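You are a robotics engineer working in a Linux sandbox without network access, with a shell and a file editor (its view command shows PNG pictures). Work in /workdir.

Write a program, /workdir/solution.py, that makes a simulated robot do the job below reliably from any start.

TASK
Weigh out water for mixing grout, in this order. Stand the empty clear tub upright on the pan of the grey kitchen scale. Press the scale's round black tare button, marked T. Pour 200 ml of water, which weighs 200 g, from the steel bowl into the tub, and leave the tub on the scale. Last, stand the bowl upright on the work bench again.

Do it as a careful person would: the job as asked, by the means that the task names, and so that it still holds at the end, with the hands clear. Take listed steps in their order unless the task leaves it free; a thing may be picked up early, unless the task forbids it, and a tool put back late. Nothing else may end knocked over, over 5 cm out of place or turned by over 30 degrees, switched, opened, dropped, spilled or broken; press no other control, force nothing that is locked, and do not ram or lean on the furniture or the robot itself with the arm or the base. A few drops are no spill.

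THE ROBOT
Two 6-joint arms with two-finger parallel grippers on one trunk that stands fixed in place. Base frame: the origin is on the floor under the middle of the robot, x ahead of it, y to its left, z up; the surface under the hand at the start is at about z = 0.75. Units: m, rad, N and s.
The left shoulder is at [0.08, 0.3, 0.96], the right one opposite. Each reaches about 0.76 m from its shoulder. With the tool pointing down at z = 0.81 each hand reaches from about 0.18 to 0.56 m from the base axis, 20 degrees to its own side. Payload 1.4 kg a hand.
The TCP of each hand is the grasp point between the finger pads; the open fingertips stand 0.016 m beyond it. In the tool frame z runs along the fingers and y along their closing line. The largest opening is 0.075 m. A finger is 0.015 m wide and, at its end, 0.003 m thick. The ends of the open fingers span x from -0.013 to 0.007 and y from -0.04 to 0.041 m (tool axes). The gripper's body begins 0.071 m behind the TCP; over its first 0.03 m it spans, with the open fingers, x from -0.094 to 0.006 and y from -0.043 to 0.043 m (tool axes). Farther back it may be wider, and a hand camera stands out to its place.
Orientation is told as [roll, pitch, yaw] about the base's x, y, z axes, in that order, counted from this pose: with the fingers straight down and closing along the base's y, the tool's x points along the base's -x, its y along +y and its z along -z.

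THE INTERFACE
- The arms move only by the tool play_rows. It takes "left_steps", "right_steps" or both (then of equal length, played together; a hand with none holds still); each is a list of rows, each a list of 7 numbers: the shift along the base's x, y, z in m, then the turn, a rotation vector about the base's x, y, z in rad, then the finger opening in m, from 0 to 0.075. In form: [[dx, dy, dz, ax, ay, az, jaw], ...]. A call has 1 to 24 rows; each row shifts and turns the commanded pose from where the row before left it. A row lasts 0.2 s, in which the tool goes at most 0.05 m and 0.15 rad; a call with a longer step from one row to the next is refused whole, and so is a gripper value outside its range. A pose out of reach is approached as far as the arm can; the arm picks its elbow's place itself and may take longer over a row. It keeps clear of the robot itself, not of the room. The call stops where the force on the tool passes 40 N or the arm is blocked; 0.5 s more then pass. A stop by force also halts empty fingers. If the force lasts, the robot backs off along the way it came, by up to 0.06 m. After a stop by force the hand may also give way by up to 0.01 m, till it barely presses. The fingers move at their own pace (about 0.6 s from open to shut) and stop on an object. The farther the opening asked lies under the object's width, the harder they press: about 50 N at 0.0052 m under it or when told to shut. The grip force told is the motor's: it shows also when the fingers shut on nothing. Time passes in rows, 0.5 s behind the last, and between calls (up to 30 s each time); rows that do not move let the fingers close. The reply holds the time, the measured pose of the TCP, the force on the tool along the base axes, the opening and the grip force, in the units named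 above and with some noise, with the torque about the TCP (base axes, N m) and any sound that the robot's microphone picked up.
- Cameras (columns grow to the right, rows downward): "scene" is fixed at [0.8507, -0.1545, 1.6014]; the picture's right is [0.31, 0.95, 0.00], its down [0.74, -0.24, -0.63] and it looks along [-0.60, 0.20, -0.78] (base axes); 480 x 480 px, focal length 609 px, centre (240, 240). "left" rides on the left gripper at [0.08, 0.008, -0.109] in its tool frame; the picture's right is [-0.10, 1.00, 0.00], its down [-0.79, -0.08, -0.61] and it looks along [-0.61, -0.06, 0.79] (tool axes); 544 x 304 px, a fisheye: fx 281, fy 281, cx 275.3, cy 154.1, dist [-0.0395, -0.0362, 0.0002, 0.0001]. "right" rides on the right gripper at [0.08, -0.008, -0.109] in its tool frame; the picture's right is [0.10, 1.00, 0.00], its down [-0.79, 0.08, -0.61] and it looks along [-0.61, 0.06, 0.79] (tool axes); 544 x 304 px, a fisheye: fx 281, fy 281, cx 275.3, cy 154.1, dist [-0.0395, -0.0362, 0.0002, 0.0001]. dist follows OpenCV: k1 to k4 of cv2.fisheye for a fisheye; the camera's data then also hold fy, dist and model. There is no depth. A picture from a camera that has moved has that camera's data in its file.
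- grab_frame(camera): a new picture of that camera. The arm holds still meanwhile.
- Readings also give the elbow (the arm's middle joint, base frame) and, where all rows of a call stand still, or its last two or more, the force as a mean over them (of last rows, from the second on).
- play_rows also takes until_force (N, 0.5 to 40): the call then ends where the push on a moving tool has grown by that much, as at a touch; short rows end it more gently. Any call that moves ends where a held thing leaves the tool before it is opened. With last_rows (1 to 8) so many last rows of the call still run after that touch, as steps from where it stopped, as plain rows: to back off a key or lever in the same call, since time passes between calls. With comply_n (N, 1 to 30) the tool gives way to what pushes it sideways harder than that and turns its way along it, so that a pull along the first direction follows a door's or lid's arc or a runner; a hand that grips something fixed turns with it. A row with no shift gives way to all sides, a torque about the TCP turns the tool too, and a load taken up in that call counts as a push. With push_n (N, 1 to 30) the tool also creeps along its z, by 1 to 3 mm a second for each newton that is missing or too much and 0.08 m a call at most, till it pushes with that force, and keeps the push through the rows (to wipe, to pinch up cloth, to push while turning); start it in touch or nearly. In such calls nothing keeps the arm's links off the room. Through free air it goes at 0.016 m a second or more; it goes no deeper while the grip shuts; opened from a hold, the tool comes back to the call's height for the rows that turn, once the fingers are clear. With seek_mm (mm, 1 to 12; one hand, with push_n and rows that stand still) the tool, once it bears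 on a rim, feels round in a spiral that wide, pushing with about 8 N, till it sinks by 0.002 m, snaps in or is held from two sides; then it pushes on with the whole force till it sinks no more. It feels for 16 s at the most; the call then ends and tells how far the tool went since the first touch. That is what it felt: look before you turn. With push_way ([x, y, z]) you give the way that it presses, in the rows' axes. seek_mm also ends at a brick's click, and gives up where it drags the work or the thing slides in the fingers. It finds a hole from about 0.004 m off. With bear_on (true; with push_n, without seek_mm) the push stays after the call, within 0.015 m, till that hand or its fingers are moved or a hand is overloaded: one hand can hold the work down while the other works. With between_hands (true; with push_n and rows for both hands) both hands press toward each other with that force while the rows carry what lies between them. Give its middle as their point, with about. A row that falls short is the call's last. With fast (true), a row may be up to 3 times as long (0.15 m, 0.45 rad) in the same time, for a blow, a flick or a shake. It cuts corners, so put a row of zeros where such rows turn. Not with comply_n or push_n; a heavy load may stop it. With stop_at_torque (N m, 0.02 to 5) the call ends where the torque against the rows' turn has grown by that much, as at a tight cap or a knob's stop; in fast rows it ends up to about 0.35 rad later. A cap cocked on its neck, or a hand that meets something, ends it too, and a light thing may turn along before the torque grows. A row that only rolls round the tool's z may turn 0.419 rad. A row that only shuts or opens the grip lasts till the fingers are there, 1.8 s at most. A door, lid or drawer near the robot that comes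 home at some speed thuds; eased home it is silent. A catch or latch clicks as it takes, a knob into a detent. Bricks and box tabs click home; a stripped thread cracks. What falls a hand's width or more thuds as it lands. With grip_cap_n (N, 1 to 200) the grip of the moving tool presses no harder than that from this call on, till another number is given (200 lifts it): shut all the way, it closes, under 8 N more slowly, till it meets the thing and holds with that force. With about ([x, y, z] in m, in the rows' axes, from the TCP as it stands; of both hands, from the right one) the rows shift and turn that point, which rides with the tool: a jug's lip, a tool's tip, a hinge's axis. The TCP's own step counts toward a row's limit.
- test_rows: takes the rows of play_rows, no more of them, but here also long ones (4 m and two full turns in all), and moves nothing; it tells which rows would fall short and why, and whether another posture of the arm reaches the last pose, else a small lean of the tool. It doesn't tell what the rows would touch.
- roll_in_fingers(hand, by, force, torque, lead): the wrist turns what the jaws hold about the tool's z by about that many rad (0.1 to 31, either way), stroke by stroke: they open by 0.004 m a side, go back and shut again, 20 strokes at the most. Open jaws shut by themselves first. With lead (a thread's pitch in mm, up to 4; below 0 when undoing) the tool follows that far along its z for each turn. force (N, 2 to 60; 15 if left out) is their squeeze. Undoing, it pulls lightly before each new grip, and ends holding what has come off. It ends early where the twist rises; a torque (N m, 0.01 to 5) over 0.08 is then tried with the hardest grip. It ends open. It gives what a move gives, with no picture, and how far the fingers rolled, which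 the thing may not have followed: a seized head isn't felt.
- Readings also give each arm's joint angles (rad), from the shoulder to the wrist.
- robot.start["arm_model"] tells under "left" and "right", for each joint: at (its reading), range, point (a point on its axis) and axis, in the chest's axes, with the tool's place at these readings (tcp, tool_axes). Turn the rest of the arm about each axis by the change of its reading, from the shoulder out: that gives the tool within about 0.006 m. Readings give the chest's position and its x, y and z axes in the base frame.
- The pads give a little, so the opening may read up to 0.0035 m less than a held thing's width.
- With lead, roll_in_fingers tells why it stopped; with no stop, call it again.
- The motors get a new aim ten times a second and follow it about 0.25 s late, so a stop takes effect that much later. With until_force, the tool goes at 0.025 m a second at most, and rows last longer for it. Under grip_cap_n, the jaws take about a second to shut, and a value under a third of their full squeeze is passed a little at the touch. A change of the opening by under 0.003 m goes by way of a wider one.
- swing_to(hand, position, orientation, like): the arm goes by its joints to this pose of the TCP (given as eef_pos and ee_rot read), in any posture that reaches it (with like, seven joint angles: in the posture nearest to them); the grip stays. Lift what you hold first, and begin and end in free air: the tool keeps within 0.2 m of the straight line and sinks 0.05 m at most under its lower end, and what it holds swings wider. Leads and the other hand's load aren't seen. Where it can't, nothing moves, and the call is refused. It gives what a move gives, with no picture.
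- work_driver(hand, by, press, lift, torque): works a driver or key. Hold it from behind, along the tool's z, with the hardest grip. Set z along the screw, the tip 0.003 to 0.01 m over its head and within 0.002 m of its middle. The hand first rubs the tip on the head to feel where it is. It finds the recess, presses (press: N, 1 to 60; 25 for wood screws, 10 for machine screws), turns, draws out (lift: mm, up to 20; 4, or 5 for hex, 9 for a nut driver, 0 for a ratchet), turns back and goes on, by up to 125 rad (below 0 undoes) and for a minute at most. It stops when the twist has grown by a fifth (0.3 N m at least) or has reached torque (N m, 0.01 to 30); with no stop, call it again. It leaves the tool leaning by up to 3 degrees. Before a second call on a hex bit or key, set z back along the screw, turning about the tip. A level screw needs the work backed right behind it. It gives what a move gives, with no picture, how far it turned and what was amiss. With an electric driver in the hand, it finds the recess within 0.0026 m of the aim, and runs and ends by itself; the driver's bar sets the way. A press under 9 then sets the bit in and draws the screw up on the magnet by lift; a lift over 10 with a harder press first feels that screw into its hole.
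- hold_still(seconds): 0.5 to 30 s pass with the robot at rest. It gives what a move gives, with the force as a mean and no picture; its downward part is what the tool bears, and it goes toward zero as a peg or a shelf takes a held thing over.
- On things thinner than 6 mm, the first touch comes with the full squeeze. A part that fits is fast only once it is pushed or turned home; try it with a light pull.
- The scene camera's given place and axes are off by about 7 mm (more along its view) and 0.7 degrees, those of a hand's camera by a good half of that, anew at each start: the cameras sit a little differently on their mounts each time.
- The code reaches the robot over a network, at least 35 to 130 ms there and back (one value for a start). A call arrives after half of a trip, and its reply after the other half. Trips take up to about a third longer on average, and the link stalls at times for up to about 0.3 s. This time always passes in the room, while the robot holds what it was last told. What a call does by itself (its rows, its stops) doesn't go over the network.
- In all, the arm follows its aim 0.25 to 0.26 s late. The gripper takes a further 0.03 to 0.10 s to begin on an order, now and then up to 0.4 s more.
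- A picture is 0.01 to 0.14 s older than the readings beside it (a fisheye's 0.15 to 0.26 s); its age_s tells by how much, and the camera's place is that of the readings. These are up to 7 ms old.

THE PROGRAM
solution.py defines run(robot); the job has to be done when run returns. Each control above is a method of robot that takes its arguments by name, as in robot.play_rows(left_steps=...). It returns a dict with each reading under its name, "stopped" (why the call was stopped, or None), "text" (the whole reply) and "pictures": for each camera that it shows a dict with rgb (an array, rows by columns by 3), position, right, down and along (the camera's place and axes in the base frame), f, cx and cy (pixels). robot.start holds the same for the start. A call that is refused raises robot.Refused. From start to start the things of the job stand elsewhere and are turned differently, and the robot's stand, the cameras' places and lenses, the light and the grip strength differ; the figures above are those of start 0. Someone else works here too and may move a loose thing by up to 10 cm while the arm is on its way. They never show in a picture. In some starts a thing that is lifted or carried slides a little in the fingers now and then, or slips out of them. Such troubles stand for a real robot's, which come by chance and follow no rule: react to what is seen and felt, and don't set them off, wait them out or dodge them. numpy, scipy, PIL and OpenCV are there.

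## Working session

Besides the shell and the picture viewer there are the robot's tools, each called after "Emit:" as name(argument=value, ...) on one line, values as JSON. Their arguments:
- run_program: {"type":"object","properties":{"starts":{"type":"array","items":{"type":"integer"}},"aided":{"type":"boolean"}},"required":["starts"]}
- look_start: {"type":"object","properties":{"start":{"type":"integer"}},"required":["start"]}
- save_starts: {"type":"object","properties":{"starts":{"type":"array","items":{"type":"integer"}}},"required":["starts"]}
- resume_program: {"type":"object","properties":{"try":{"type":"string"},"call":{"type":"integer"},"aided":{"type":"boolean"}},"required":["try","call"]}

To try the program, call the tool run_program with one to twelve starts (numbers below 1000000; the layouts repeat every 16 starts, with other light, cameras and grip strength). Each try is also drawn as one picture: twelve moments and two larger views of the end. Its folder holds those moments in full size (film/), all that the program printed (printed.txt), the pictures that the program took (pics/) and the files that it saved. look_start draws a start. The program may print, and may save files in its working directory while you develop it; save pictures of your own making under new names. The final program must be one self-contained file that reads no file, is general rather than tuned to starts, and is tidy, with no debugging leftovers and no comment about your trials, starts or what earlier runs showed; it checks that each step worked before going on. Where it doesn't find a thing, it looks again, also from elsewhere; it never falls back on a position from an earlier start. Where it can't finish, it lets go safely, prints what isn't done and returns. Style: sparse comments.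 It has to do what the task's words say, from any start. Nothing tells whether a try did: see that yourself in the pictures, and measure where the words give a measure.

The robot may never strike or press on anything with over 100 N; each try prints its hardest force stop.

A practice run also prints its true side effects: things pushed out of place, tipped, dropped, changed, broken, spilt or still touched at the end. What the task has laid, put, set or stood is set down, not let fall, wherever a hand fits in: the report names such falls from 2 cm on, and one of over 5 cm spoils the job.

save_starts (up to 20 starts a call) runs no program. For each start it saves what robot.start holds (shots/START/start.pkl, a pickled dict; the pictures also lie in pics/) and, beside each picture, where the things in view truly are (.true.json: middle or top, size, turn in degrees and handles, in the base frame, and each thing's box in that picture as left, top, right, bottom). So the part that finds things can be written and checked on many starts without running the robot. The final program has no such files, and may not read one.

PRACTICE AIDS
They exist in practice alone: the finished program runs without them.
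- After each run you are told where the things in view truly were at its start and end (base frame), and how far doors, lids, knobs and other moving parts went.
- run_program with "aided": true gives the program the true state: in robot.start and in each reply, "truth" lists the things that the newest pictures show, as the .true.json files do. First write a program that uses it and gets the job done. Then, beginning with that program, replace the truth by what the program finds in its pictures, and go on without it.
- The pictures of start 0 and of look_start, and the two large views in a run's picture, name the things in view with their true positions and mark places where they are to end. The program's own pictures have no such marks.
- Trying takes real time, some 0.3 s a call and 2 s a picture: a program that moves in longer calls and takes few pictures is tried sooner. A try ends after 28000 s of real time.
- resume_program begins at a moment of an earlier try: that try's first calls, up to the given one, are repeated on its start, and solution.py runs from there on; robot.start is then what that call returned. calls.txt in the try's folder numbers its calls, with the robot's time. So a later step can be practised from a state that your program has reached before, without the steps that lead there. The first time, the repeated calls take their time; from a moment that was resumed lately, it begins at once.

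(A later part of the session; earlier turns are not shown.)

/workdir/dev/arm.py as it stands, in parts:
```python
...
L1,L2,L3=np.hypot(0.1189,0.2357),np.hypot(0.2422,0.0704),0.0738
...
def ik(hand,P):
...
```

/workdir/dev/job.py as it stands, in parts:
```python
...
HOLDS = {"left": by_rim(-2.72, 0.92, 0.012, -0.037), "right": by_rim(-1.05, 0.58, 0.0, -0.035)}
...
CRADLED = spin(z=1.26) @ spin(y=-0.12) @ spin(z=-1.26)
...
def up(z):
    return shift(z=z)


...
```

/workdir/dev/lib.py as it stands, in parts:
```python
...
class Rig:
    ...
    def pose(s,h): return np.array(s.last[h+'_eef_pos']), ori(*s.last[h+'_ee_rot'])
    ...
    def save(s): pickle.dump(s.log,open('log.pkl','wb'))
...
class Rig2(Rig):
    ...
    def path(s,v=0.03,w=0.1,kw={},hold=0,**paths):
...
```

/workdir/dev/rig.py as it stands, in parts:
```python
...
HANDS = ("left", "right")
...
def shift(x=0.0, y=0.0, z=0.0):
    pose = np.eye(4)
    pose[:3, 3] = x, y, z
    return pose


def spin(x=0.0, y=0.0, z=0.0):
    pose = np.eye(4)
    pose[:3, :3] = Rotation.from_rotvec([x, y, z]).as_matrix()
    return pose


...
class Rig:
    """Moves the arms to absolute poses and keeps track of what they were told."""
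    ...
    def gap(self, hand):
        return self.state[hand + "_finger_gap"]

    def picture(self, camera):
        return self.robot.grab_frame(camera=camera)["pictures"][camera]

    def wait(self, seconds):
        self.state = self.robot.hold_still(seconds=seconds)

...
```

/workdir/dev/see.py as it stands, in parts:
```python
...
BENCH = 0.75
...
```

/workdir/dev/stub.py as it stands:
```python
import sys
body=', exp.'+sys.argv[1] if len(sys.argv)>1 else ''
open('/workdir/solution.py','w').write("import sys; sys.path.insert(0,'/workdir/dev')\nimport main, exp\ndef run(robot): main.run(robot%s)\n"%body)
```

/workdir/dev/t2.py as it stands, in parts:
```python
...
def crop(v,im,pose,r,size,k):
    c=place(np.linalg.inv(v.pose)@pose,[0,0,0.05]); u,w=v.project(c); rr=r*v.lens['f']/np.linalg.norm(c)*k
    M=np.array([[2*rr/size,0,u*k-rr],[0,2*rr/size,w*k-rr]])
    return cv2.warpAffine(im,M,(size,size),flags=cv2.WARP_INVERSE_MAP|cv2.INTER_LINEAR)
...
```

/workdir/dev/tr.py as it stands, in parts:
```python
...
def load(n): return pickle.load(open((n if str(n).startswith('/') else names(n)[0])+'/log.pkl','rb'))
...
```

```bash
cd /workdir; cp solution.py dev/old/solution_v3.py; cp dev/job.py dev/old/job_v3.py; sed -n 196,230p runs/049_start5015/calls.txt | awk '{printf "%s:%s:%s  ", $1,$2,$4} END{print ""}' | fold -w 200; python dev/stub.py; cat dev/slip2.py
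```

```text
196:262.3:play_rows  197:262.4:grab_frame  198:263.3:play_rows  199:263.4:grab_frame  200:264.4:play_rows  201:264.5:grab_frame  202:265.4:play_rows  203:265.5:grab_frame  204:266.6:play_rows  205:269
.2:hold_still  206:269.3:grab_frame  207:270.7:play_rows  208:272.9:play_rows  209:273.9:play_rows  210:274.7:play_rows  211:279.8:play_rows  212:280.9:play_rows  213:282.0:play_rows  214:285.6:play_r
ows  215:286.6:play_rows  216:289.4:play_rows  217:290.4:play_rows  218:292.6:play_rows  219:293.4:swing_to  220:294.2:swing_to  221:297.1:play_rows  222:299.9:play_rows  223:300.0:grab_frame  224:300
.1:grab_frame  225:300.2:grab_frame  
from data import *
from see import *
def show(n,a=0,b=10**6):
    L=tr.load(n)
    for i,x in enumerate(L):
        if not a<=i<=b or x['call'] not in('play_rows','hold_still'): continue
        r=x['r']; t=x['truth'].get('water bowl'); c=np.array(t['centre']) if t else np.zeros(3)
        rows=x['kw'].get('right_steps') or x['kw'].get('left_steps')
        print(i,r['t'],x['tag'][-20:],len(rows) if rows else 0,*['%s %s %.1f/%d F%s'%(h[0].upper(),np.round((np.array(r[h+'_eef_pos'])-c)*1000).astype(int),1000*r[h+'_finger_gap'],r[h+'_gripper_force'],np.round(r[h+'_contact_force']).astype(int)) for h in HANDS],c,t and t['tilt'],*[l[:60] for l in tr.extra(r)])
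if __name__=='__main__': show(sys.argv[1],*map(int,sys.argv[2:]))
```

Emit:
run_program(starts=[5015], aided=true)

```text
start 5015: the program ran to its end; ended at 187 s after 154 calls; force stops 0; side effects: none; picture: runs/050_start5015/film.png
truly, at the start (base frame, m): reject tub middle [0.396, 0.247, 0.808], turned 101.0 degrees; kitchen scale pan top [0.488, -0.07, 0.768], turned -90.0 degrees; kitchen scale tare button middle [0.384, -0.125, 0.769], slid to -0.0 (shut 0.0, open 0.002); water bowl middle [0.391, -0.335, 0.795], turned 73.0 degrees; work bench top [0.648, 0.137, 0.75], turned -90.0 degrees; kitchen scale middle [0.47, -0.07, 0.759], turned -90.0 degrees; sponge middle [0.615, -0.425, 0.766]; mosaic sample board middle [0.645, -0.255, 0.756], turned -90.0 degrees; red cover mould middle [0.718, 0.235, 0.754], turned -90.0 degrees; marble tile middle [0.687, 0.489, 0.756], turned 97.0 degrees; marble tile middle [0.681, 0.54, 0.756], turned 7.0 degrees; marble tile middle [0.738, 0.495, 0.756], turned 97.0 degrees; marble tile middle [0.675, 0.591, 0.756], turned -83.0 degrees; marble tile middle [0.731, 0.546, 0.756], turned 97.0 degrees
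truly, at the end (base frame, m): reject tub middle [0.485, -0.069, 0.826], turned 90.0 degrees; kitchen scale pan top [0.488, -0.07, 0.768], turned -90.0 degrees; kitchen scale tare button middle [0.384, -0.125, 0.769], slid to -0.0 (shut 0.0, open 0.002); water bowl middle [0.39, -0.318, 0.795], turned 58.0 degrees; work bench top [0.648, 0.137, 0.75], turned -90.0 degrees; kitchen scale middle [0.47, -0.07, 0.759], turned -90.0 degrees; mosaic sample board middle [0.645, -0.255, 0.756], turned -90.0 degrees; red cover mould middle [0.718, 0.235, 0.754], turned -90.0 degrees; sponge middle [0.615, -0.425, 0.766]
truly, parts that move: kitchen scale tare button slides from 0 (shut) to 2 (open) mm: -0 at the start, -0 to 1.3 on the way, -0 at the end
The scale shows 203 g.
```

```bash
cd /workdir; cat >> dev/exp.py <<'E'
def show(robot):
    r=robot.start; print(r['text'][:900])
    robot.grab_frame(camera='scene'); print(robot.truth['water bowl'])
E
python dev/stub.py show; python dev/slip2.py 50 66 82 2>&1 | cut -c1-220
```

```text
72 67.0 _bowl_near.take_bowl 7 L [ -7 483 175] 0.0/42 F[-1  1 -1] R [-18 -77 125] 75.1/0 F[-4  2 -2] [ 0.391 -0.335  0.795] 0
73 68.2 _bowl_near.take_bowl 3 L [ -7 483 175] 0.0/42 F[-2  1  0] R [-16 -78  99] 75.1/0 F[0 1 2] [ 0.391 -0.335  0.795] 0
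76 70.0 _bowl_near.take_bowl 4 L [ -7 483 175] 0.0/42 F[-2  1 -2] R [  8 -91  64] 75.1/0 F[ 3 -4  0] [ 0.391 -0.335  0.795] 0
77 72.4 _bowl_near.take_bowl 9 L [ -7 483 175] 0.0/42 F[-2  1 -2] R [ 11 -86   2] 75.1/0 F[0 0 2] [ 0.391 -0.335  0.795] 0
78 73.7 _bowl_near.take_bowl 1 L [ -7 485 175] 0.0/42 F[-2  1  0] R [ 11 -81   2] 24.4/0 F[ 0 -1  2] [ 0.391 -0.337  0.795] 0
79 74.7 _bowl_near.take_bowl 1 L [-16 481 174] 0.0/42 F[-2  0  0] R [  4 -80   6] 16.1/55 F[-1 -1  5] [ 0.4   -0.333  0.796] 3
80 76.4 draw_bowl_near.carry 5 L [-12 482 172] 0.0/42 F[-2  0 -1] R [  4 -80   8] 16.1/55 F[ 1  1 -5] [ 0.396 -0.334  0.798] 5
81 77.6 draw_bowl_near.carry 3 L [ -3 482 171] 0.0/42 F[-2  1 -1] R [  5 -80  10] 16.1/55 F[ 1  0 -9] [ 0.387 -0.334  0.799] 7
82 79.2 w_bowl_near.set_down 5 L [ 24 460 171] 0.0/41 F[-2  1  0] R [  6 -78  13] 16.1/55 F[ 4 -4 -8] [ 0.36  -0.312  0.799] 9
```

Emit:
resume_program(try="049_start5015", call=74, aided=true)

```text
start 5015: the program ran to its end; ended at 114 s after 1 calls; force stops 0; side effects: water bowl is still touched; picture: runs/051_start5015/film.png
truly, at the start (base frame, m): reject tub middle [0.396, 0.247, 0.808], turned 101.0 degrees; kitchen scale pan top [0.488, -0.07, 0.768], turned -90.0 degrees; kitchen scale tare button middle [0.384, -0.125, 0.769], slid to -0.0 (shut 0.0, open 0.002); water bowl middle [0.391, -0.335, 0.795], turned 73.0 degrees; work bench top [0.648, 0.137, 0.75], turned -90.0 degrees; kitchen scale middle [0.47, -0.07, 0.759], turned -90.0 degrees; sponge middle [0.615, -0.425, 0.766]; mosaic sample board middle [0.645, -0.255, 0.756], turned -90.0 degrees; red cover mould middle [0.718, 0.235, 0.754], turned -90.0 degrees; marble tile middle [0.687, 0.489, 0.756], turned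 97.0 degrees; marble tile middle [0.681, 0.54, 0.756], turned 7.0 degrees; marble tile middle [0.738, 0.495, 0.756], turned 97.0 degrees; marble tile middle [0.675, 0.591, 0.756], turned -83.0 degrees; marble tile middle [0.731, 0.546, 0.756], turned 97.0 degrees
truly, at the end (base frame, m): reject tub middle [0.486, -0.066, 0.826], turned 91.0 degrees; kitchen scale pan top [0.488, -0.07, 0.768], turned -90.0 degrees; kitchen scale tare button middle [0.384, -0.125, 0.769], slid to -0.0 (shut 0.0, open 0.002); water bowl middle [0.333, -0.292, 0.932], turned 69.0 degrees; work bench top [0.648, 0.137, 0.75], turned -90.0 degrees; sponge middle [0.615, -0.425, 0.766]; kitchen scale middle [0.47, -0.07, 0.759], turned -90.0 degrees; mosaic sample board middle [0.645, -0.255, 0.756], turned -90.0 degrees
truly, parts that move: kitchen scale tare button slides from 0 (shut) to 2 (open) mm: -0 at the start, -0 to 1.1 on the way, -0 at the end
t: 113.4
left_eef_pos: [0.2443, -0.3331, 0.9449]
left_ee_rot: [0.354, -0.798, -2.018]
left_contact_force: [3.9, -2.6, -2.9]
left_moment: [0.3, 1.29, -0.75]
left_finger_gap: 0.0421
left_gripper_force: 55.2
left_joint angles: [1.267, 1.213, 0.0, 0.267, 0.824, 1.367, -0.508]
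left_elbow: [0.1395, 0.0433, 1.0554]
left hand out of reach, approached as far as the arm can: row 10 (row 10: the arm is stretched; short by 0.012 m and 0.0 rad)
right_eef_pos: [0.3433, -0.3692, 0.9382]
right_ee_rot: [0.344, -0.677, -0.122]
right_contact_force: [-3.2, 2.8, -10.1]
right_moment: [-0.67, -1.43, 0.57]
right_finger_gap: 0.0165
right_gripper_force: 55.3
right_joint angles: [-0.501, -0.218, 0.0, 2.293, 0.545, 1.011, -0.349]
right_elbow: [0.0285, -0.2811, 1.2182]
left joints allow a turn about the tool's z of: [1.396, 0.0]
right joints allow a turn about the tool's z of: [2.443, -0.873]
chest position: [0.0002
{'name': 'water bowl', 'centre': [0.333, -0.292, 0.932], 'size': [0.19, 0.187, 0.09], 'yaw': 69.0, 'tilt': 10, 'foot_top_z': [0.872, 0.993]}
```

Emit:
resume_program(try="049_start5015", call=102, aided=true)

```text
start 5015: the program ran to its end; ended at 157 s after 1 calls; force stops 0; side effects: water bowl is still touched; picture: runs/052_start5015/film.png
truly, at the start (base frame, m): reject tub middle [0.396, 0.247, 0.808], turned 101.0 degrees; kitchen scale pan top [0.488, -0.07, 0.768], turned -90.0 degrees; kitchen scale tare button middle [0.384, -0.125, 0.769], slid to -0.0 (shut 0.0, open 0.002); water bowl middle [0.391, -0.335, 0.795], turned 73.0 degrees; work bench top [0.648, 0.137, 0.75], turned -90.0 degrees; kitchen scale middle [0.47, -0.07, 0.759], turned -90.0 degrees; sponge middle [0.615, -0.425, 0.766]; mosaic sample board middle [0.645, -0.255, 0.756], turned -90.0 degrees; red cover mould middle [0.718, 0.235, 0.754], turned -90.0 degrees; marble tile middle [0.687, 0.489, 0.756], turned 97.0 degrees; marble tile middle [0.681, 0.54, 0.756], turned 7.0 degrees; marble tile middle [0.738, 0.495, 0.756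], turned 97.0 degrees; marble tile middle [0.675, 0.591, 0.756], turned -83.0 degrees; marble tile middle [0.731, 0.546, 0.756], turned 97.0 degrees
truly, at the end (base frame, m): reject tub middle [0.486, -0.066, 0.826], turned 91.0 degrees; kitchen scale pan top [0.488, -0.07, 0.768], turned -90.0 degrees; kitchen scale tare button middle [0.384, -0.125, 0.769], slid to -0.0 (shut 0.0, open 0.002); water bowl middle [0.349, -0.315, 0.947], turned 54.0 degrees; work bench top [0.648, 0.137, 0.75], turned -90.0 degrees; sponge middle [0.615, -0.425, 0.766]; kitchen scale middle [0.47, -0.07, 0.759], turned -90.0 degrees; mosaic sample board middle [0.645, -0.255, 0.756], turned -90.0 degrees
truly, parts that move: kitchen scale tare button slides from 0 (shut) to 2 (open) mm: -0 at the start, -0 to -0 on the way, -0 at the end
t: 156.9
left_eef_pos: [0.248, -0.3319, 0.9535]
left_ee_rot: [0.4, -0.784, -1.888]
left_contact_force: [-1.0, -1.3, -3.8]
left_moment: [0.02, 0.64, 1.23]
left_finger_gap: 0.0159
left_gripper_force: 55.2
left_joint angles: [1.299, 1.22, 0.0, 0.225, 0.84, 1.532, -0.405]
left_elbow: [0.1315, 0.0403, 1.0534]
left hand out of reach, approached as far as the arm can: row 11 (row 11: the arm is stretched; short by 0.013 m and 0.0 rad)
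right_eef_pos: [0.3455, -0.3916, 0.9521]
right_ee_rot: [0.338, -0.655, -0.314]
right_contact_force: [2.0, 2.1, -10.7]
right_moment: [-0.58, -0.67, -1.52]
right_finger_gap: 0.016
right_gripper_force: 55.3
right_joint angles: [-0.536, -0.237, 0.0, 2.253, 0.548, 1.105, -0.195]
right_elbow: [0.0245, -0.2781, 1.2172]
left joints allow a turn about the tool's z of: [1.396, 0.0]
right joints allow a turn about the tool's z of: [2.443, -0.873]
chest position: [0.0002, 0.0
{'name': 'water bowl', 'centre': [0.349, -0.315, 0.947], 'size': [0.19, 0.187, 0.09], 'yaw': 54.0, 'tilt': 5, 'foot_top_z': [0.894, 0.999]}
```

```bash
cd /workdir; cat dev/arm.py; cat dev/kin.py | head -70; ls runs/051_start5015 runs/051_start5015/pics; ls runs/049_start5015/pics | head -50
```

```text
"""closed-form IK and rough clearances (development only)"""
import sys; sys.path.insert(0,'/workdir/dev')
import numpy as np, itertools
from rig import *
L1,L2,L3=np.hypot(0.1189,0.2357),np.hypot(0.2422,0.0704),0.0738
A1=np.arctan2(0.2357,0.1189)+0.467; A2=np.arctan2(-0.0704,0.2422)+0.467+1.627
RG=np.array([[-2.58,3.02],[-1.536,2.059],[0.035+0.2,3.054],[-1.536,1.536],[0.035,3.107],[-2.059,2.059]])
def ik(hand,P):
    P=np.asarray(P).reshape(-1,4,4); X,Y,Z,T=P[:,:3,0],P[:,:3,1],P[:,:3,2],P[:,:3,3]
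    W=T-0.1668*Z-0.043*X; B=np.array([0.06,0.3 if hand=='left' else -0.3,0.96]); d=W-B
    yaw=np.arctan2(d[:,1],d[:,0]); e=np.c_[np.cos(yaw),np.sin(yaw),0*yaw]; n=np.c_[-e[:,1],e[:,0],0*yaw]
    zn=(Z*n).sum(1); u=Z-zn[:,None]*n; u/=np.linalg.norm(u,axis=1)[:,None]
    J4=W-L3*u; S=B+0.02*e; r=((J4-S)*e).sum(1); h=J4[:,2]-0.96; D=np.hypot(r,h)
    c=(D*D-L1*L1-L2*L2)/(2*L1*L2); bend=np.where(c<1,np.arccos(np.clip(c,-1,1)),-(D-L1-L2)*10)
    b=np.maximum(bend,0); a1=np.arctan2(h,r)+np.arctan2(L2*np.sin(b),L1+L2*np.cos(b)); a2=a1-bend
    q2=A1-a1; q3=A2-a2-q2; au=np.arctan2(u[:,2],(u*e).sum(1)); au=np.where(au>np.pi/2,au-2*np.pi,au); q4=(0.467+1.627+1.0418)-(au+np.pi/2)-q2-q3
    q5=np.pi/2+np.arcsin(zn); a5=np.cross(u,n); q6=np.arctan2((np.cross(a5,-X)*-Z).sum(1),(a5*-X).sum(1))
    q=np.c_[-yaw,q2,q3,q4,q5,q6]; E=S+L1*(np.cos(a1)[:,None]*e+np.sin(a1)[:,None]*[0,0,1])
    return q,np.minimum(q-RG[:,0],RG[:,1]-q).min(1),dict(W=W,J4=J4,E=E,a5=a5)
def hull(g):
    pts=[]
    for s in(1,-1):
        for t in(0,.25,.5,.75,1):
            for x in np.linspace(-0.013-0.081*t,0.007,2+int(t*3)): pts.append((x,s*(g/2+0.003+0.028*t),0.016-0.064*t,0.0))
        for x in(-0.094,-0.044,0.006): pts+=[(x,s*max(0.043,g/2+0.031),-0.07,0.0),(x,s*0.043,-0.1,0.0)]
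    pts+=[(-0.094,0,-0.085,0),(-0.043,0,-0.115,0.032),(-0.043,0,-0.167,0.04),(0.08,0,-0.109,0.02),(0.045,0,-0.118,0.01),(0.01,0,-0.125,0.012)]
    return np.array(pts)
def balls(hand,P,g=0.014):
    P=np.asarray(P).reshape(-1,4,4); q,m,k=ik(hand,P); H=hull(g)
    c=np.einsum('nij,kj->nki',P[:,:3,:3],H[:,:3])+P[:,None,:3,3]
    more=[k['W']+0.05*k['a5'],k['J4']]+[k['J4']+(k['E']-k['J4'])*t for t in(.25,.5,.75,1)]
    return np.concatenate([c,np.stack(more,1)],1),np.r_[H[:,3],0.04,0.045,0.03,0.03,0.035,0.045],q,m
def boxd(c,mid,half,rad=0.0):
    d=np.abs(c-mid)-half; xy=np.linalg.norm(np.maximum(d[...,:2]+rad,0),axis=-1)-rad+np.minimum((d[...,:2]+rad).max(-1),0)
    return np.hypot(np.maximum(xy,0),np.maximum(d[...,2],0))+np.minimum(np.maximum(xy,d[...,2]),0)
def clear(c,r,scale):
    tub=boxd(c,np.array([scale[0]+0.018,scale[1],0.826]),np.array([0.088,0.085,0.058]),0.03)
    bar=np.minimum(boxd(c,np.array([0.05,0,0.838]),np.array([0.12,0.45,0.027])),np.hypot(c[...,0]+0.02,c[...,1])-0.03)
    return (tub-r).min(1),(bar-r).min(1)
def hold(az,chi,lean,roll=0.3,depth=0.025):
    """chi +1: bowl on the hand's left; -1: on its right. Pose told from the bowl's base."""
    return spin(z=az+chi*np.pi/2)@shift(0,-chi*0.087,0.09-depth)@spin(x=chi*roll)@spin(y=-lean)@DOWN
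def pouring(scale,psi,tilt,off=(-0.015,0),low=0.05):
    return shift(scale[0]+0.018,scale[1],0.884)@spin(z=psi)@shift(*off,max(low,0.12-0.1*tilt))@spin(y=tilt)@shift(-0.094,0,-0.09)
def camera(hand):
    s=1 if hand=='left' else -1; C=np.eye(4); C[:3]=np.column_stack([(-0.1*s,1,0),(-0.79,-0.08*s,-0.61),(-0.61,-0.06*s,0.79),(0.08,0.008*s,-0.109)]); return C
def sees(hand,P,bowl,scale):
    """margin in px inside the picture, clearance of the sight lines from the bowl, distance"""
    C=P@camera(hand); pts=np.array([(scale[0]-0.086+a,scale[1]+b,0.768) for a in(-0.012,0.012) for b in(-0.03,0.03)])
    l=place(np.linalg.inv(C),pts); rr=np.hypot(l[:,0],l[:,1]); th=np.arctan2(rr,l[:,2]); th=th*(1-0.0395*th**2-0.0362*th**4); u=281*th*l[:,0]/rr; v=281*th*l[:,1]/rr
    px=min((230-np.abs(u)).min(),(v+154).min(),(-35-v+np.maximum(np.abs(u)-30,0)*0.8).min())
    line=C[:3,3]+(pts-C[:3,3])[:,None]*np.linspace(0,1,40)[:,None]; lb=place(np.linalg.inv(bowl),line.reshape(-1,3))
    d=np.where(lb[:,2]<0.09,np.linalg.norm(lb-[0,0,0.09],axis=1)-0.093,np.hypot(np.maximum(np.hypot(lb[:,0],lb[:,1])-0.094,0),lb[:,2]-0.09)).min()
    return px,d,np.linalg.norm(l.mean(0))
if __name__=='__main__':
    import tr,data
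    for x in tr.load('13.24')[::40]:
        if 'right_eef_pos' in x['r']:
            for h in HANDS: print(np.round(ik(h,data.tool(x['r'],h))[0][0],2),np.delete(x['r'][h+'_joint angles'],2))
import pickle, numpy as np
from scipy.spatial.transform import Rotation as Rot
from scipy.optimize import least_squares
M=pickle.load(open('/workdir/shots/0/start.pkl','rb'))['arm_model']
R0=np.diag([-1.,1,-1])
def ori(r,p,y): return Rot.from_euler('xyz',[r,p,y]).as_matrix()@R0
IDX=[0,1,3,4,5,6]
def fk(h,q,M=M,pts=False):
    m=M[h]; R=np.eye(3); t=np.zeros(3); P=[]
    for k,i in enumerate(IDX):
        a=np.array(m['axis'][i]); a/=np.linalg.norm(a); p=np.array(m['point'][i])
        P.append(R@p+t+[0,0,0.96])
        Ri=Rot.from_rotvec(a*(q[k]-m['at'][i])).as_matrix()
        t=t+R@(p-Ri@p); R=R@Ri
    T=Rot.from_matrix(np.array(m['tool_axes']).T).as_matrix()
    out=(R@np.array(m['tcp'])+t+[0,0,0.96], R@T)
    return out+(P,) if pts else out
def ik(h,p,R,q0=None):
    m=M[h]; rg=np.array(m['range'])[IDX]
    q0=np.array(m['at'])[IDX] if q0 is None else q0
    def f(q):
        a,b=fk(h,q); return np.r_[a-p,0.2*Rot.from_matrix(b@R.T).as_rotvec()]
    s=least_squares(f,np.clip(q0,rg[:,0]+1e-6,rg[:,1]-1e-6),bounds=(rg[:,0],rg[:,1]))
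    return s.x, np.linalg.norm(s.fun), np.minimum(s.x-rg[:,0],rg[:,1]-s.x).min()
if __name__=='__main__':
    print(fk('left',[-0.005, 0.438, 1.293, 1.415, 1.564, -0.005]))
    for x in (0.2,0.25,0.3,0.35,0.4,0.45,0.5,0.55):
        o=[]
        for pitch in (0.3,0,-0.2,-0.4,-0.6):
            zz=[z for z in np.arange(0.78,1.3,0.02) if ik('left',np.array([x,0.25,z]),ori(0,pitch,0))[1]<1e-3]
            o.append('%.2f-%.2f'%(min(zz),max(zz)) if zz else '   none  ')
        print(x,o)
runs/051_start5015:
calls.txt
film
film.png
log.pkl
pics
printed.txt
solution.py

runs/051_start5015/pics:
092_scene.json
092_scene.png
000_left.json
000_left.png
000_right.json
000_right.png
000_scene.json
000_scene.png
003_scene.json
003_scene.png
004_left.json
004_left.png
005_right.json
005_right.png
009_scene.json
009_scene.png
010_right.json
010_right.png
017_scene.json
017_scene.png
018_right.json
018_right.png
020_scene.json
020_scene.png
021_right.json
021_right.png
023_scene.json
023_scene.png
024_right.json
024_right.png
034_scene.json
034_scene.png
035_left.json
035_left.png
036_right.json
036_right.png
039_right.json
039_right.png
048_scene.json
048_scene.png
049_left.json
049_left.png
050_right.json
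050_right.png
054_right.json
054_right.png
071_scene.json
071_scene.png
072_left.json
072_left.png
073_right.json
073_right.png
```

View /workdir/runs/051_start5015/film.png

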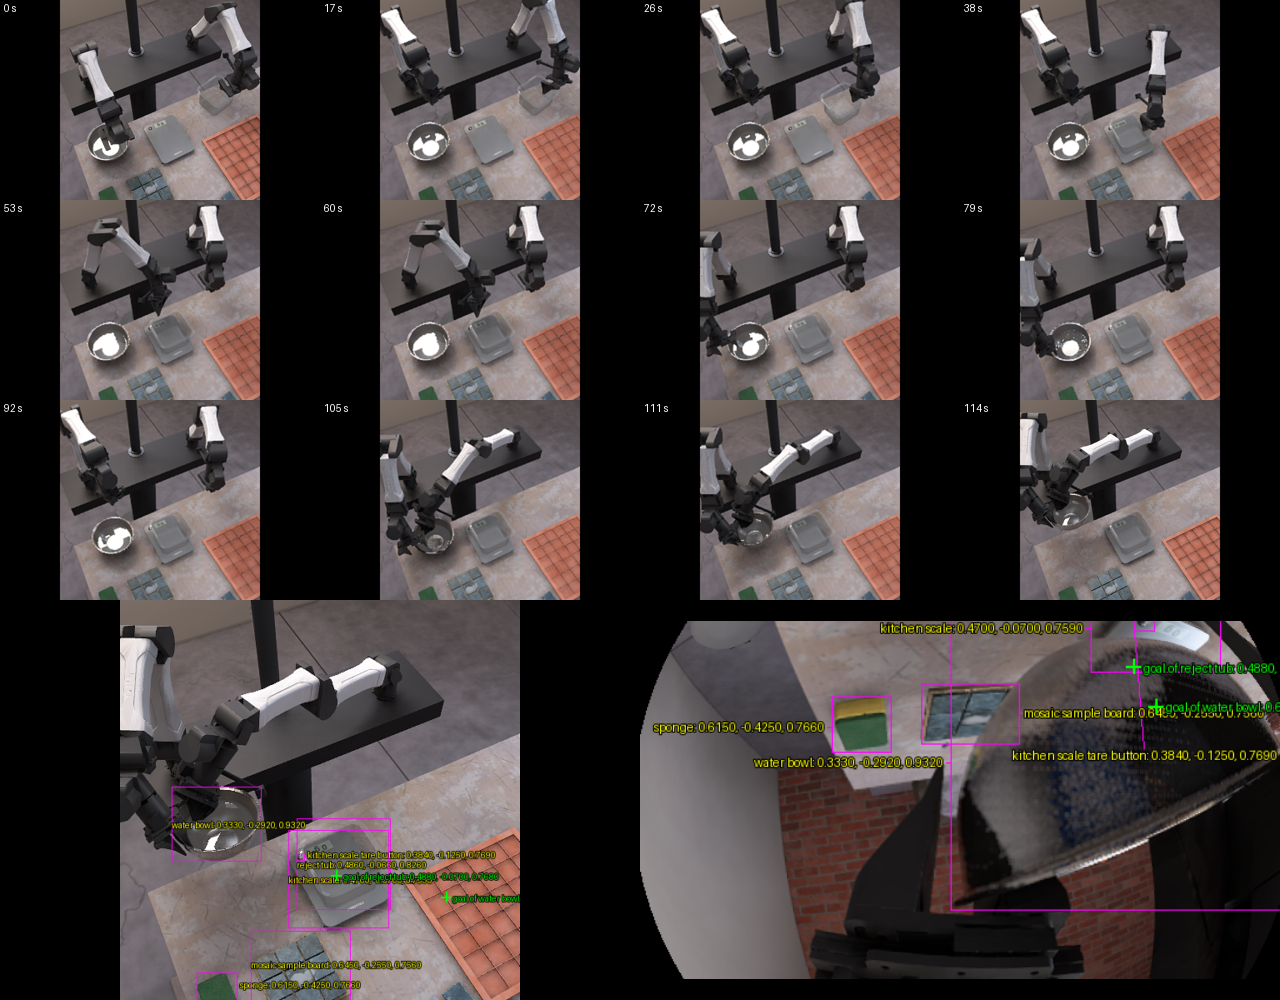

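```bash
cd /workdir; cat >> dev/exp.py <<'E'
def grip(robot):
    rig=Rig(robot)
    def tell(tag):
        for c in ('scene','left','right'): rig.picture(c)
        b=robot.truth['water bowl']; c=np.array(b['centre'])
        print(tag,b['centre'],b['tilt'],*[(h[0],np.round((rig.pose(h)[:3,3]-c)*1000).tolist(),rig.state[h+'_ee_rot'],rig.gap(h),rig.state[h+'_gripper_force'],rig.state[h+'_contact_force']) for h in HANDS])
    tell('open'); rig.grip(0.024,*HANDS); tell('half'); rig.grip(0.0,*HANDS); tell('shut'); rig.wait(1.0); tell('later')
E
python dev/stub.py grip; python dev/slip2.py 50 92 116 2>&1 | cut -c1-220
```

```text
96 94.8 .add_water.take_bowl 19 L [-62 123 138] 75.2/0 F[-5  9 -3] R [-20 -79 128] 75.0/0 F[-1  1  1] [ 0.373 -0.305  0.795] 0
97 96.0 .add_water.take_bowl 3 L [-62 120 114] 75.2/0 F[0 0 3] R [-18 -80  99] 75.0/0 F[2 0 2] [ 0.373 -0.305  0.795] 0
102 99.0 .add_water.take_bowl 8 L [-98 -23 104] 75.2/0 F[-6 15 -1] R [  8 -93  66] 75.0/0 F[ 3 -1  1] [ 0.373 -0.305  0.795] 0
103 101.4 .add_water.take_bowl 9 L [-92 -28  38] 75.2/0 F[-1  2  1] R [  9 -84   0] 75.0/0 F[ 0 -1  2] [ 0.373 -0.305  0.795] 0
104 102.6 .add_water.take_bowl 1 L [-96 -24  38] 21.8/5 F[ 1 -3  2] R [  3 -78   0] 24.5/0 F[0 0 2] [ 0.379 -0.31   0.795] 0
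105 103.8 .add_water.take_bowl 1 L [-100  -19   40] 17.9/55 F[0 0 4] R [ -2 -77   4] 17.0/55 F[ 0 -4  3] [ 0.39  -0.314  0.796] 3
106 106.0 work.add_water.carry 8 L [-101  -14   39] 16.9/55 F[-1  1  0] R [ -7 -77   0] 17.0/55 F[ 4 -2 -7] [ 0.377 -0.32   0.812] 2
107 107.6 work.add_water.carry 5 L [-101  -15   33] 16.9/55 F[-5 15  0] R [ -5 -77   0] 16.9/54 F[ 3 -1 -8] [ 0.383 -0.325  0.83 ] 3
108 110.8 work.add_water.carry 13 L [-99 -16  34] 16.9/55 F[-1  8 -3] R [ -4 -77   2] 16.9/54 F[ 1  2 -8] [ 0.345 -0.305  0.961] 3
109 112.0 work.add_water.carry 2 L [-99 -15  23] 16.9/54 F[-1  2  1] R [ -4 -77   2] 16.7/55 F[ 1  0 -8] [ 0.345 -0.303  0.968] 5
112 117.3 work.add_water.carry 20 L [-96 -29  30] 16.7/54 F[ 0 -2 -1] R [ 13 -76   8] 16.7/54 F[-2 -3 -8] [ 0.391 -0.049  0.981] 6
113 118.3 work.add_water.carry 2 L [-94 -29  32] 16.3/55 F[-2  3 -7] R [ 14 -77   8] 16.9/55 F[-6 -4 -7] [ 0.389 -0.041  0.979] 5
114 121.9 _water.pour.tip.turn 15 L [-76 -34  60] 16.0/55 F[ -8   6 -10] R [ 14 -77 -11] 16.9/55 F[-4 -2 -3] [ 0.371 -0.031  0.966] 27
115 122.9 add_water.pour.carry 2 L [-76 -34  60] 16.0/55 F[-7  5 -8] R [ 14 -77 -11] 16.9/54 F[-2 -2 -2] [ 0.371 -0.031  0.966] 27
116 124.2 add_water.pour.carry 3 L [-74 -34  61] 16.0/55 F[-3  1 -7] R [ 14 -77 -11] 16.9/55 F[-3 -3 -1] [ 0.38  -0.039  0.959] 28
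```

Emit:
resume_program(try="049_start5015", call=69, aided=true)

```text
start 5015: the program ran to its end; ended at 110 s after 15 calls; force stops 0; side effects: water bowl is still touched; picture: runs/053_start5015/film.png
truly, at the start (base frame, m): reject tub middle [0.396, 0.247, 0.808], turned 101.0 degrees; kitchen scale pan top [0.488, -0.07, 0.768], turned -90.0 degrees; kitchen scale tare button middle [0.384, -0.125, 0.769], slid to -0.0 (shut 0.0, open 0.002); water bowl middle [0.391, -0.335, 0.795], turned 73.0 degrees; work bench top [0.648, 0.137, 0.75], turned -90.0 degrees; kitchen scale middle [0.47, -0.07, 0.759], turned -90.0 degrees; sponge middle [0.615, -0.425, 0.766]; mosaic sample board middle [0.645, -0.255, 0.756], turned -90.0 degrees; red cover mould middle [0.718, 0.235, 0.754], turned -90.0 degrees; marble tile middle [0.687, 0.489, 0.756], turned 97.0 degrees; marble tile middle [0.681, 0.54, 0.756], turned 7.0 degrees; marble tile middle [0.738, 0.495, 0.756], turned 97.0 degrees; marble tile middle [0.675, 0.591, 0.756], turned -83.0 degrees; marble tile middle [0.731, 0.546, 0.756], turned 97.0 degrees
truly, at the end (base frame, m): reject tub middle [0.486, -0.066, 0.826], turned 91.0 degrees; kitchen scale pan top [0.488, -0.07, 0.768], turned -90.0 degrees; kitchen scale tare button middle [0.384, -0.125, 0.769], slid to -0.0 (shut 0.0, open 0.002); water bowl middle [0.366, -0.297, 0.798], turned 73.0 degrees; work bench top [0.648, 0.137, 0.75], turned -90.0 degrees; sponge middle [0.615, -0.425, 0.766]; mosaic sample board middle [0.645, -0.255, 0.756], turned -90.0 degrees; kitchen scale middle [0.47, -0.07, 0.759], turned -90.0 degrees
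truly, parts that move: kitchen scale tare button slides from 0 (shut) to 2 (open) mm: -0 at the start, -0 to 1.1 on the way, -0 at the end
open [0.372, -0.304, 0.795] 0 ('l', [-96.0, -38.0, 29.0], [0.337, -0.906, -1.962], 0.075, 0.0, [-1.4, 2.5, 0.8]) ('r', [11.0, -85.0, 1.0], [0.241, -0.578, -0.159], 0.075, 0.1, [0.0, -0.7, 3.1])
half [0.365, -0.296, 0.798] 6 ('l', [-89.0, -47.0, 24.0], [0.323, -0.911, -1.964], 0.044, 54.8, [-0.2, 2.3, 1.1]) ('r', [17.0, -78.0, -2.0], [0.302, -0.565, -0.164], 0.0247, 1.9, [0.1, 2.8, 3.4])
shut [0.366, -0.297, 0.798] 5 ('l', [-91.0, -44.0, 24.0], [0.288, -0.925, -1.949], 0.044, 54.6, [-0.5, 6.0, 1.7]) ('r', [16.0, -77.0, -1.0], [0.312, -0.58, -0.138], 0.0199, 55.5, [-2.2, -3.4, 3.8])
later [0.366, -0.297, 0.798] 5 ('l', [-91.0, -44.0, 24.0], [0.286, -0.925, -1.948], 0.0439, 55.4, [0.2, 6.9, 1.3]) ('r', [16.0, -77.0, -1.0], [0.314, -0.579, -0.136], 0.0202, 55.2, [-1.2, -2.8, 3.1])
```

```bash
cd /workdir; ls runs/053_start5015/pics; python - <<'E'
from PIL import Image
import glob
P=sorted(glob.glob('/workdir/runs/053_start5015/pics/*.png'))
L=[p for p in P if p.endswith('left.png')]; R=[p for p in P if p.endswith('right.png')]; S=[p for p in P if p.endswith('scene.png')]
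W=Image.new('RGB',(1632,304*2+540))
for i,k in enumerate((-4,-3,-2)):
    W.paste(Image.open(L[k]),(544*i,0)); W.paste(Image.open(R[k]),(544*i,304)); W.paste(Image.open(S[k]).crop((0,200,180,380)).resize((540,540),Image.LANCZOS),(544*i,608))
W.save('/tmp/grip.png')
E
```

```text
086_scene.json
086_scene.png
087_left.json
087_left.png
088_right.json
088_right.png
090_scene.json
090_scene.png
091_left.json
091_left.png
092_right.json
092_right.png
094_scene.json
094_scene.png
095_left.json
095_left.png
096_right.json
096_right.png
098_scene.json
098_scene.png
099_left.json
099_left.png
100_right.json
100_right.png
```

View /tmp/grip.png

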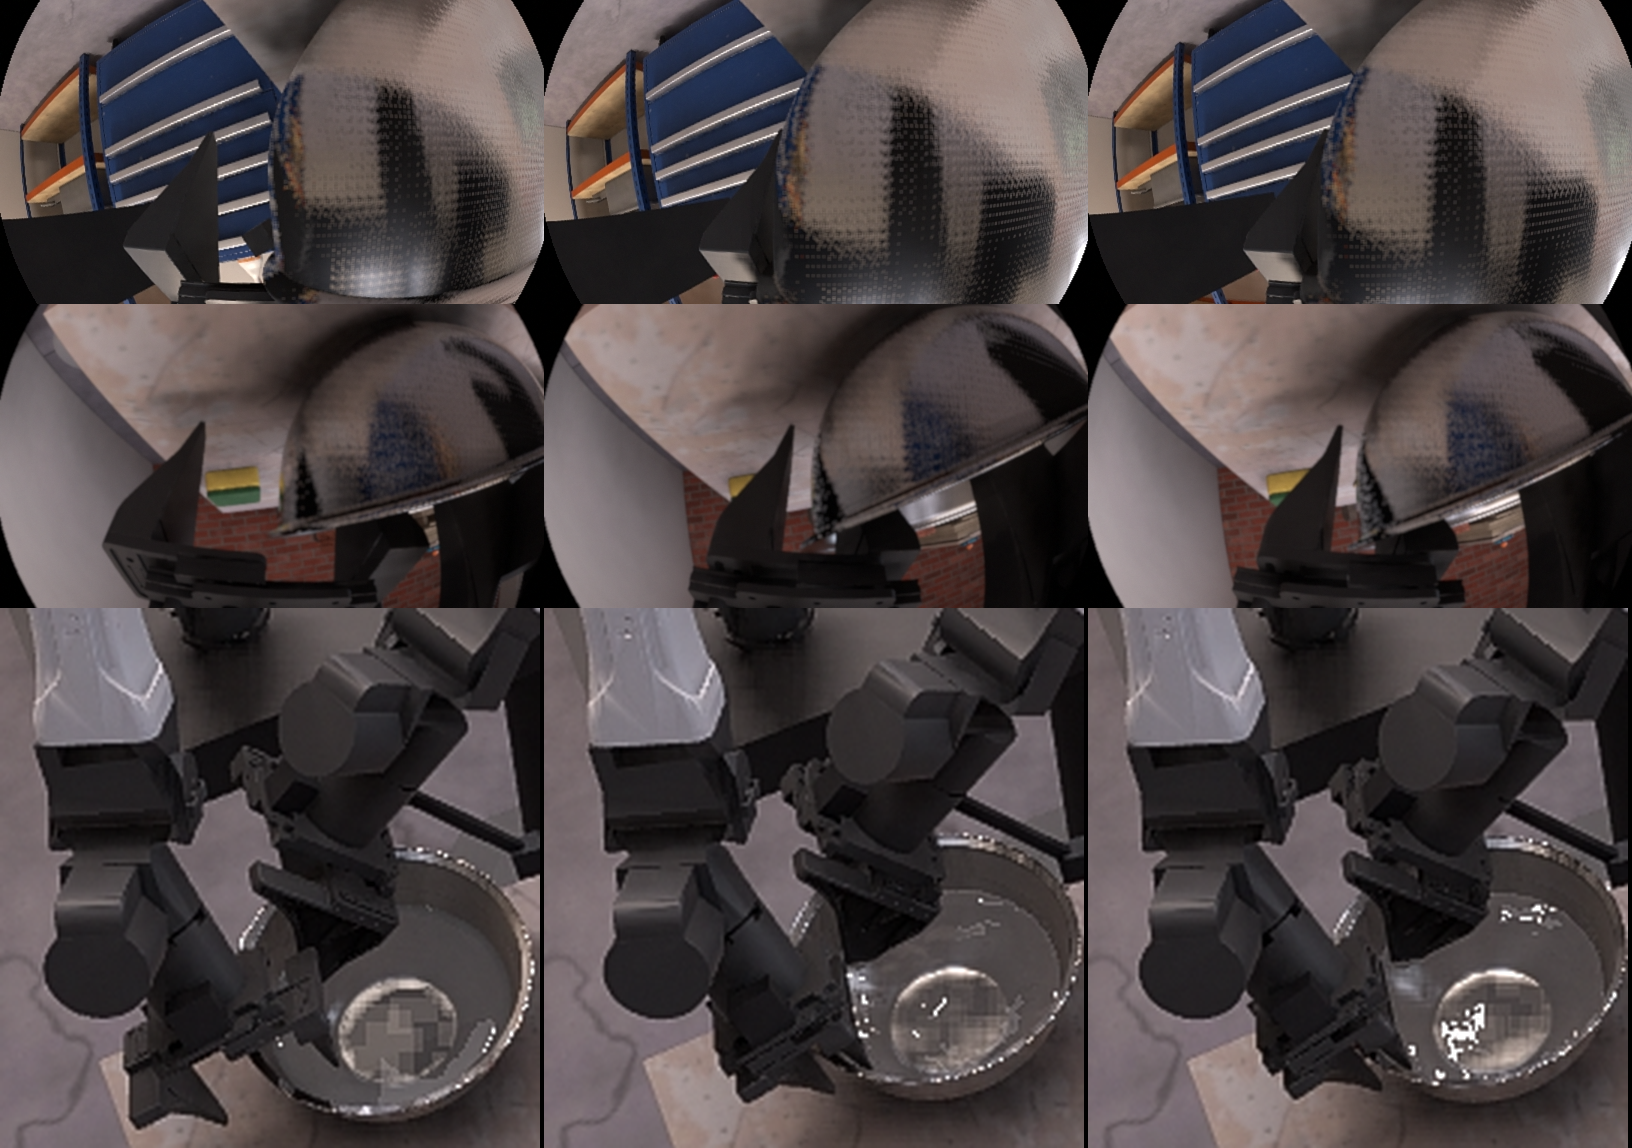

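```bash
cd /workdir; cat > dev/t60.py <<'E'
import glob,pickle,os,sys,numpy as np
sys.path.insert(0,'/workdir/dev')
for d in sorted(glob.glob('/workdir/runs/0[2-5]*/log.pkl')):
    try: L=pickle.load(open(d,'rb'))
    except Exception as e: continue
    out=[]
    for i,x in enumerate(L):
        if x['call']=='play_rows' and x['tag'].endswith('take_bowl'):
            rows=x['kw'].get('right_steps')
            if rows and len(rows)==1 and rows[0][6]==0.0:
                r=x['r']; two='left_steps' in x['kw']
                nxt=[y['r'] for y in L[i+1:i+4] if y['call']=='play_rows']
                out.append(('L%.1f>%.1f '%(1000*r['left_finger_gap'],1000*nxt[1]['left_finger_gap']) if two and len(nxt)>1 else '')+'R%.1f>%.1f'%(1000*r['right_finger_gap'],1000*nxt[1]['right_finger_gap'] if len(nxt)>1 else 0))
    if out: print(d.split('/')[-2],' | '.join(out))
E
python dev/t60.py | tail -70
```

```text
020_start24 R15.0>15.0
021_start24 R15.4>14.7
022_start36 R14.7>14.7 | R15.3>15.3
023_start37 R15.3>14.9 | R15.5>15.4
023_start42 R15.2>15.2 | R15.1>15.1
023_start44 R15.6>15.1 | R16.1>15.8
024_start39 R15.2>15.2 | R15.3>15.8
024_start40 R14.7>14.6
024_start41 R15.3>15.3 | R14.8>14.8
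024_start43 R14.1>14.1 | R14.4>14.5
024_start45 R14.5>14.4 | R15.6>15.5
024_start46 R14.3>14.3 | R16.6>16.5
024_start48 R16.6>16.6 | R15.1>15.0
024_start49 R15.8>15.7 | R15.9>15.7
024_start50 R15.1>15.1 | R13.9>13.8
024_start51 R16.0>16.0 | R15.0>15.3
026_start24 L16.5>16.2 R15.5>14.6
026_start3 R14.9>14.9 | L17.1>16.3 R15.3>14.9
026_start47 R14.4>14.4 | L16.9>16.7 R14.7>14.7
026_start52 R13.9>13.9 | L0.0>50.2 R17.1>50.3 | L18.2>17.7 R15.9>15.9
026_start53 R15.3>14.8 | L16.3>15.8 R15.6>15.2
026_start54 L16.6>16.0 R15.4>15.2
026_start55 R14.8>14.8 | L11.1>50.2 R15.4>50.0 | L17.4>17.4 R15.7>15.6
028_start52 R14.3>14.2 | L17.3>16.8 R16.2>16.1
028_start55 R14.5>14.5 | L17.0>16.7 R15.4>13.3
028_start56 L16.8>15.6 R14.8>14.6
028_start57 R15.0>14.9 | L16.1>15.5 R15.1>15.1
028_start60 R14.8>14.9 | L15.7>15.5 R14.5>14.4
028_start62 R14.7>14.5 | L17.0>16.8 R14.7>14.8
028_start64 R15.5>15.2 | L17.4>16.6 R17.0>16.2
029_start38 L16.9>16.2 R14.8>14.8 | R15.9>15.9 | L16.9>16.3 R15.6>15.1
029_start52 R13.8>13.8 | L17.1>16.5 R15.5>15.3
029_start54 L16.8>16.6 R15.0>14.7
029_start59 R15.5>15.0 | L16.1>15.7 R15.9>15.1
029_start61 R16.2>16.2 | L16.3>16.0 R16.7>16.1
029_start65 R16.4>15.7 | L17.7>16.0 R17.5>15.5
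029_start66 R15.4>15.0 | L16.9>16.3 R16.3>15.3
029_start67 R14.8>14.8 | L16.0>15.7 R16.1>16.0
030_start38 R14.0>14.0 | L18.3>17.0 R15.3>14.3
036_start123456 R15.8>15.7 | L16.9>15.5 R19.1>15.8
036_start2007 R14.8>14.7 | L17.6>17.3 R16.8>16.5
036_start31415 R15.2>15.2 | L16.5>16.2 R15.6>15.4
036_start77777 R16.1>15.4 | L17.2>15.8 R16.4>14.9
050_start5015 R16.1>16.1 | L17.9>16.9 R17.0>16.9
```

```bash
cd /workdir; cat > dev/t61.py <<'E'
from arm import *
from job import *
import arm
def stretch(hand,P):
    q,m,k=ik(hand,P); S=np.array([0.06,0.3 if hand=='left' else -0.3,0.96]); d=k['J4'][0]-S
    r=np.hypot(d[0],d[1])-0.02
    return 1000*(L1+L2-np.hypot(r,d[2])), m[0]
for sx,sy in ((0.42,-0.07),(0.47,-0.07),(0.52,-0.07),(0.52,-0.02)):
    spot=shift(max(0.378,sx-0.105),sy-0.235,BENCH)
    print('scale',sx,sy)
    for dx,dy in ((0,0),(0,-0.024),(0.02,-0.014)):
        home=shift(dx,dy)@spot@spin(z=-0.55)
        def tell(P): return '%4.0f/%.2f'%(stretch('left',P@HOLDS['left'])[0],stretch('right',P@HOLDS['right'])[1])
        print('  ',dx,dy,'home',tell(home),'low+lean',tell(up(0.055)@home@CRADLED),'high',tell(shift(-0.04,0.02,0.195)@home),'high+lean',tell(shift(-0.04,0.02,0.195)@home@CRADLED),
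              'from spot',*[ (y,z,tell(shift(x,y,0.195)@spot@spin(z=-0.55+z)@CRADLED)) for x,y,z in ((-0.04,0.02,0),(-0.04,0.04,0),(-0.04,0.04,0.15),(-0.04,0.04,-0.15))])
E
python dev/t61.py
```

```text
scale 0.42 -0.07
   0 0 home   51/0.65 low+lean   36/0.66 high   34/0.67 high+lean   24/0.75 from spot (0.02, 0, '  24/0.75') (0.04, 0, '  41/0.78') (0.04, 0.15, '  30/0.72') (0.04, -0.15, '  48/0.81')
   0 -0.024 home   29/0.70 low+lean   14/0.72 high   14/0.64 high+lean    4/0.72 from spot (0.02, 0, '  24/0.75') (0.04, 0, '  41/0.78') (0.04, 0.15, '  30/0.72') (0.04, -0.15, '  48/0.81')
   0.02 -0.014 home   30/0.75 low+lean   15/0.76 high   16/0.68 high+lean    6/0.77 from spot (0.02, 0, '  24/0.75') (0.04, 0, '  41/0.78') (0.04, 0.15, '  30/0.72') (0.04, -0.15, '  48/0.81')
scale 0.47 -0.07
   0 0 home   51/0.65 low+lean   36/0.66 high   34/0.67 high+lean   24/0.75 from spot (0.02, 0, '  24/0.75') (0.04, 0, '  41/0.78') (0.04, 0.15, '  30/0.72') (0.04, -0.15, '  48/0.81')
   0 -0.024 home   29/0.70 low+lean   14/0.72 high   14/0.64 high+lean    4/0.72 from spot (0.02, 0, '  24/0.75') (0.04, 0, '  41/0.78') (0.04, 0.15, '  30/0.72') (0.04, -0.15, '  48/0.81')
   0.02 -0.014 home   30/0.75 low+lean   15/0.76 high   16/0.68 high+lean    6/0.77 from spot (0.02, 0, '  24/0.75') (0.04, 0, '  41/0.78') (0.04, 0.15, '  30/0.72') (0.04, -0.15, '  48/0.81')
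scale 0.52 -0.07
   0 0 home   34/0.79 low+lean   21/0.78 high   21/0.71 high+lean   12/0.82 from spot (0.02, 0, '  12/0.82') (0.04, 0, '  29/0.84') (0.04, 0.15, '  19/0.78') (0.04, -0.15, '  34/0.89')
   0 -0.024 home   13/0.84 low+lean   -1/0.84 high    1/0.69 high+lean   -8/0.78 from spot (0.02, 0, '  12/0.82') (0.04, 0, '  29/0.84') (0.04, 0.15, '  19/0.78') (0.04, -0.15, '  34/0.89')
   0.02 -0.014 home   12/0.90 low+lean   -1/0.89 high    1/0.71 high+lean   -7/0.82 from spot (0.02, 0, '  12/0.82') (0.04, 0, '  29/0.84') (0.04, 0.15, '  19/0.78') (0.04, -0.15, '  34/0.89')
scale 0.52 -0.02
   0 0 home   78/0.71 low+lean   64/0.69 high   60/0.76 high+lean   53/0.88 from spot (0.02, 0, '  53/0.88') (0.04, 0, '  68/0.90') (0.04, 0.15, '  60/0.86') (0.04, -0.15, '  72/0.84')
   0 -0.024 home   57/0.74 low+lean   44/0.73 high   42/0.74 high+lean   33/0.85 from spot (0.02, 0, '  53/0.88') (0.04, 0, '  68/0.90') (0.04, 0.15, '  60/0.86') (0.04, -0.15, '  72/0.84')
   0.02 -0.014 home   55/0.81 low+lean   43/0.79 high   41/0.76 high+lean   34/0.89 from spot (0.02, 0, '  53/0.88') (0.04, 0, '  68/0.90') (0.04, 0.15, '  60/0.86') (0.04, -0.15, '  72/0.84')
```

```bash
cd /workdir; python - <<'E'
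import json,glob
for n in (0,1,2,3,4,5,6,7):
    f=glob.glob('/workdir/shots/%d/**/*scene*.true.json'%n,recursive=True)
    if not f: continue
    T=json.load(open(f[0])); T=T if isinstance(T,list) else T.get('things',T)
    print(n,[(t['name'],t.get('centre',t.get('top')),t.get('size')) for t in T if t['name'] in('work bench','kitchen scale')])
E
grep -n "TUB_HALF\s*=\|TUB_HEIGHT\s*=\|BOWL_RADIUS\|BENCH.*=" dev/see.py | head
```

```text
0 [('work bench', [0.598, 0.137, 0.75], [1.23, 0.705]), ('kitchen scale', [0.42, -0.07, 0.759], [0.17, 0.22, 0.018])]
1 [('work bench', [0.598, 0.187, 0.75], [1.23, 0.705]), ('kitchen scale', [0.42, -0.02, 0.759], [0.17, 0.22, 0.018])]
2 [('work bench', [0.598, 0.187, 0.75], [1.23, 0.705]), ('kitchen scale', [0.42, -0.02, 0.759], [0.17, 0.22, 0.018])]
3 [('work bench', [0.598, 0.187, 0.75], [1.23, 0.705]), ('kitchen scale', [0.42, -0.02, 0.759], [0.17, 0.22, 0.018])]
4 [('work bench', [0.698, 0.187, 0.75], [1.23, 0.705]), ('kitchen scale', [0.52, -0.02, 0.759], [0.17, 0.22, 0.018])]
5 [('work bench', [0.648, 0.137, 0.75], [1.23, 0.705]), ('kitchen scale', [0.47, -0.07, 0.759], [0.17, 0.22, 0.018])]
6 [('work bench', [0.648, 0.137, 0.75], [1.23, 0.705]), ('kitchen scale', [0.47, -0.07, 0.759], [0.17, 0.22, 0.018])]
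7 [('work bench', [0.648, 0.137, 0.75], [1.23, 0.705]), ('kitchen scale', [0.47, -0.07, 0.759], [0.17, 0.22, 0.018])]
7:BENCH = 0.75
12:TUB_HALF = (0.088, 0.081)
13:TUB_HEIGHT = 0.116
14:BOWL_RADIUS = 0.094
72:BOWL = Shape((ring(*[BOWL_RADIUS] * 3, 0.089, 0.007), (0.15, -0.3, 0.8)),
```

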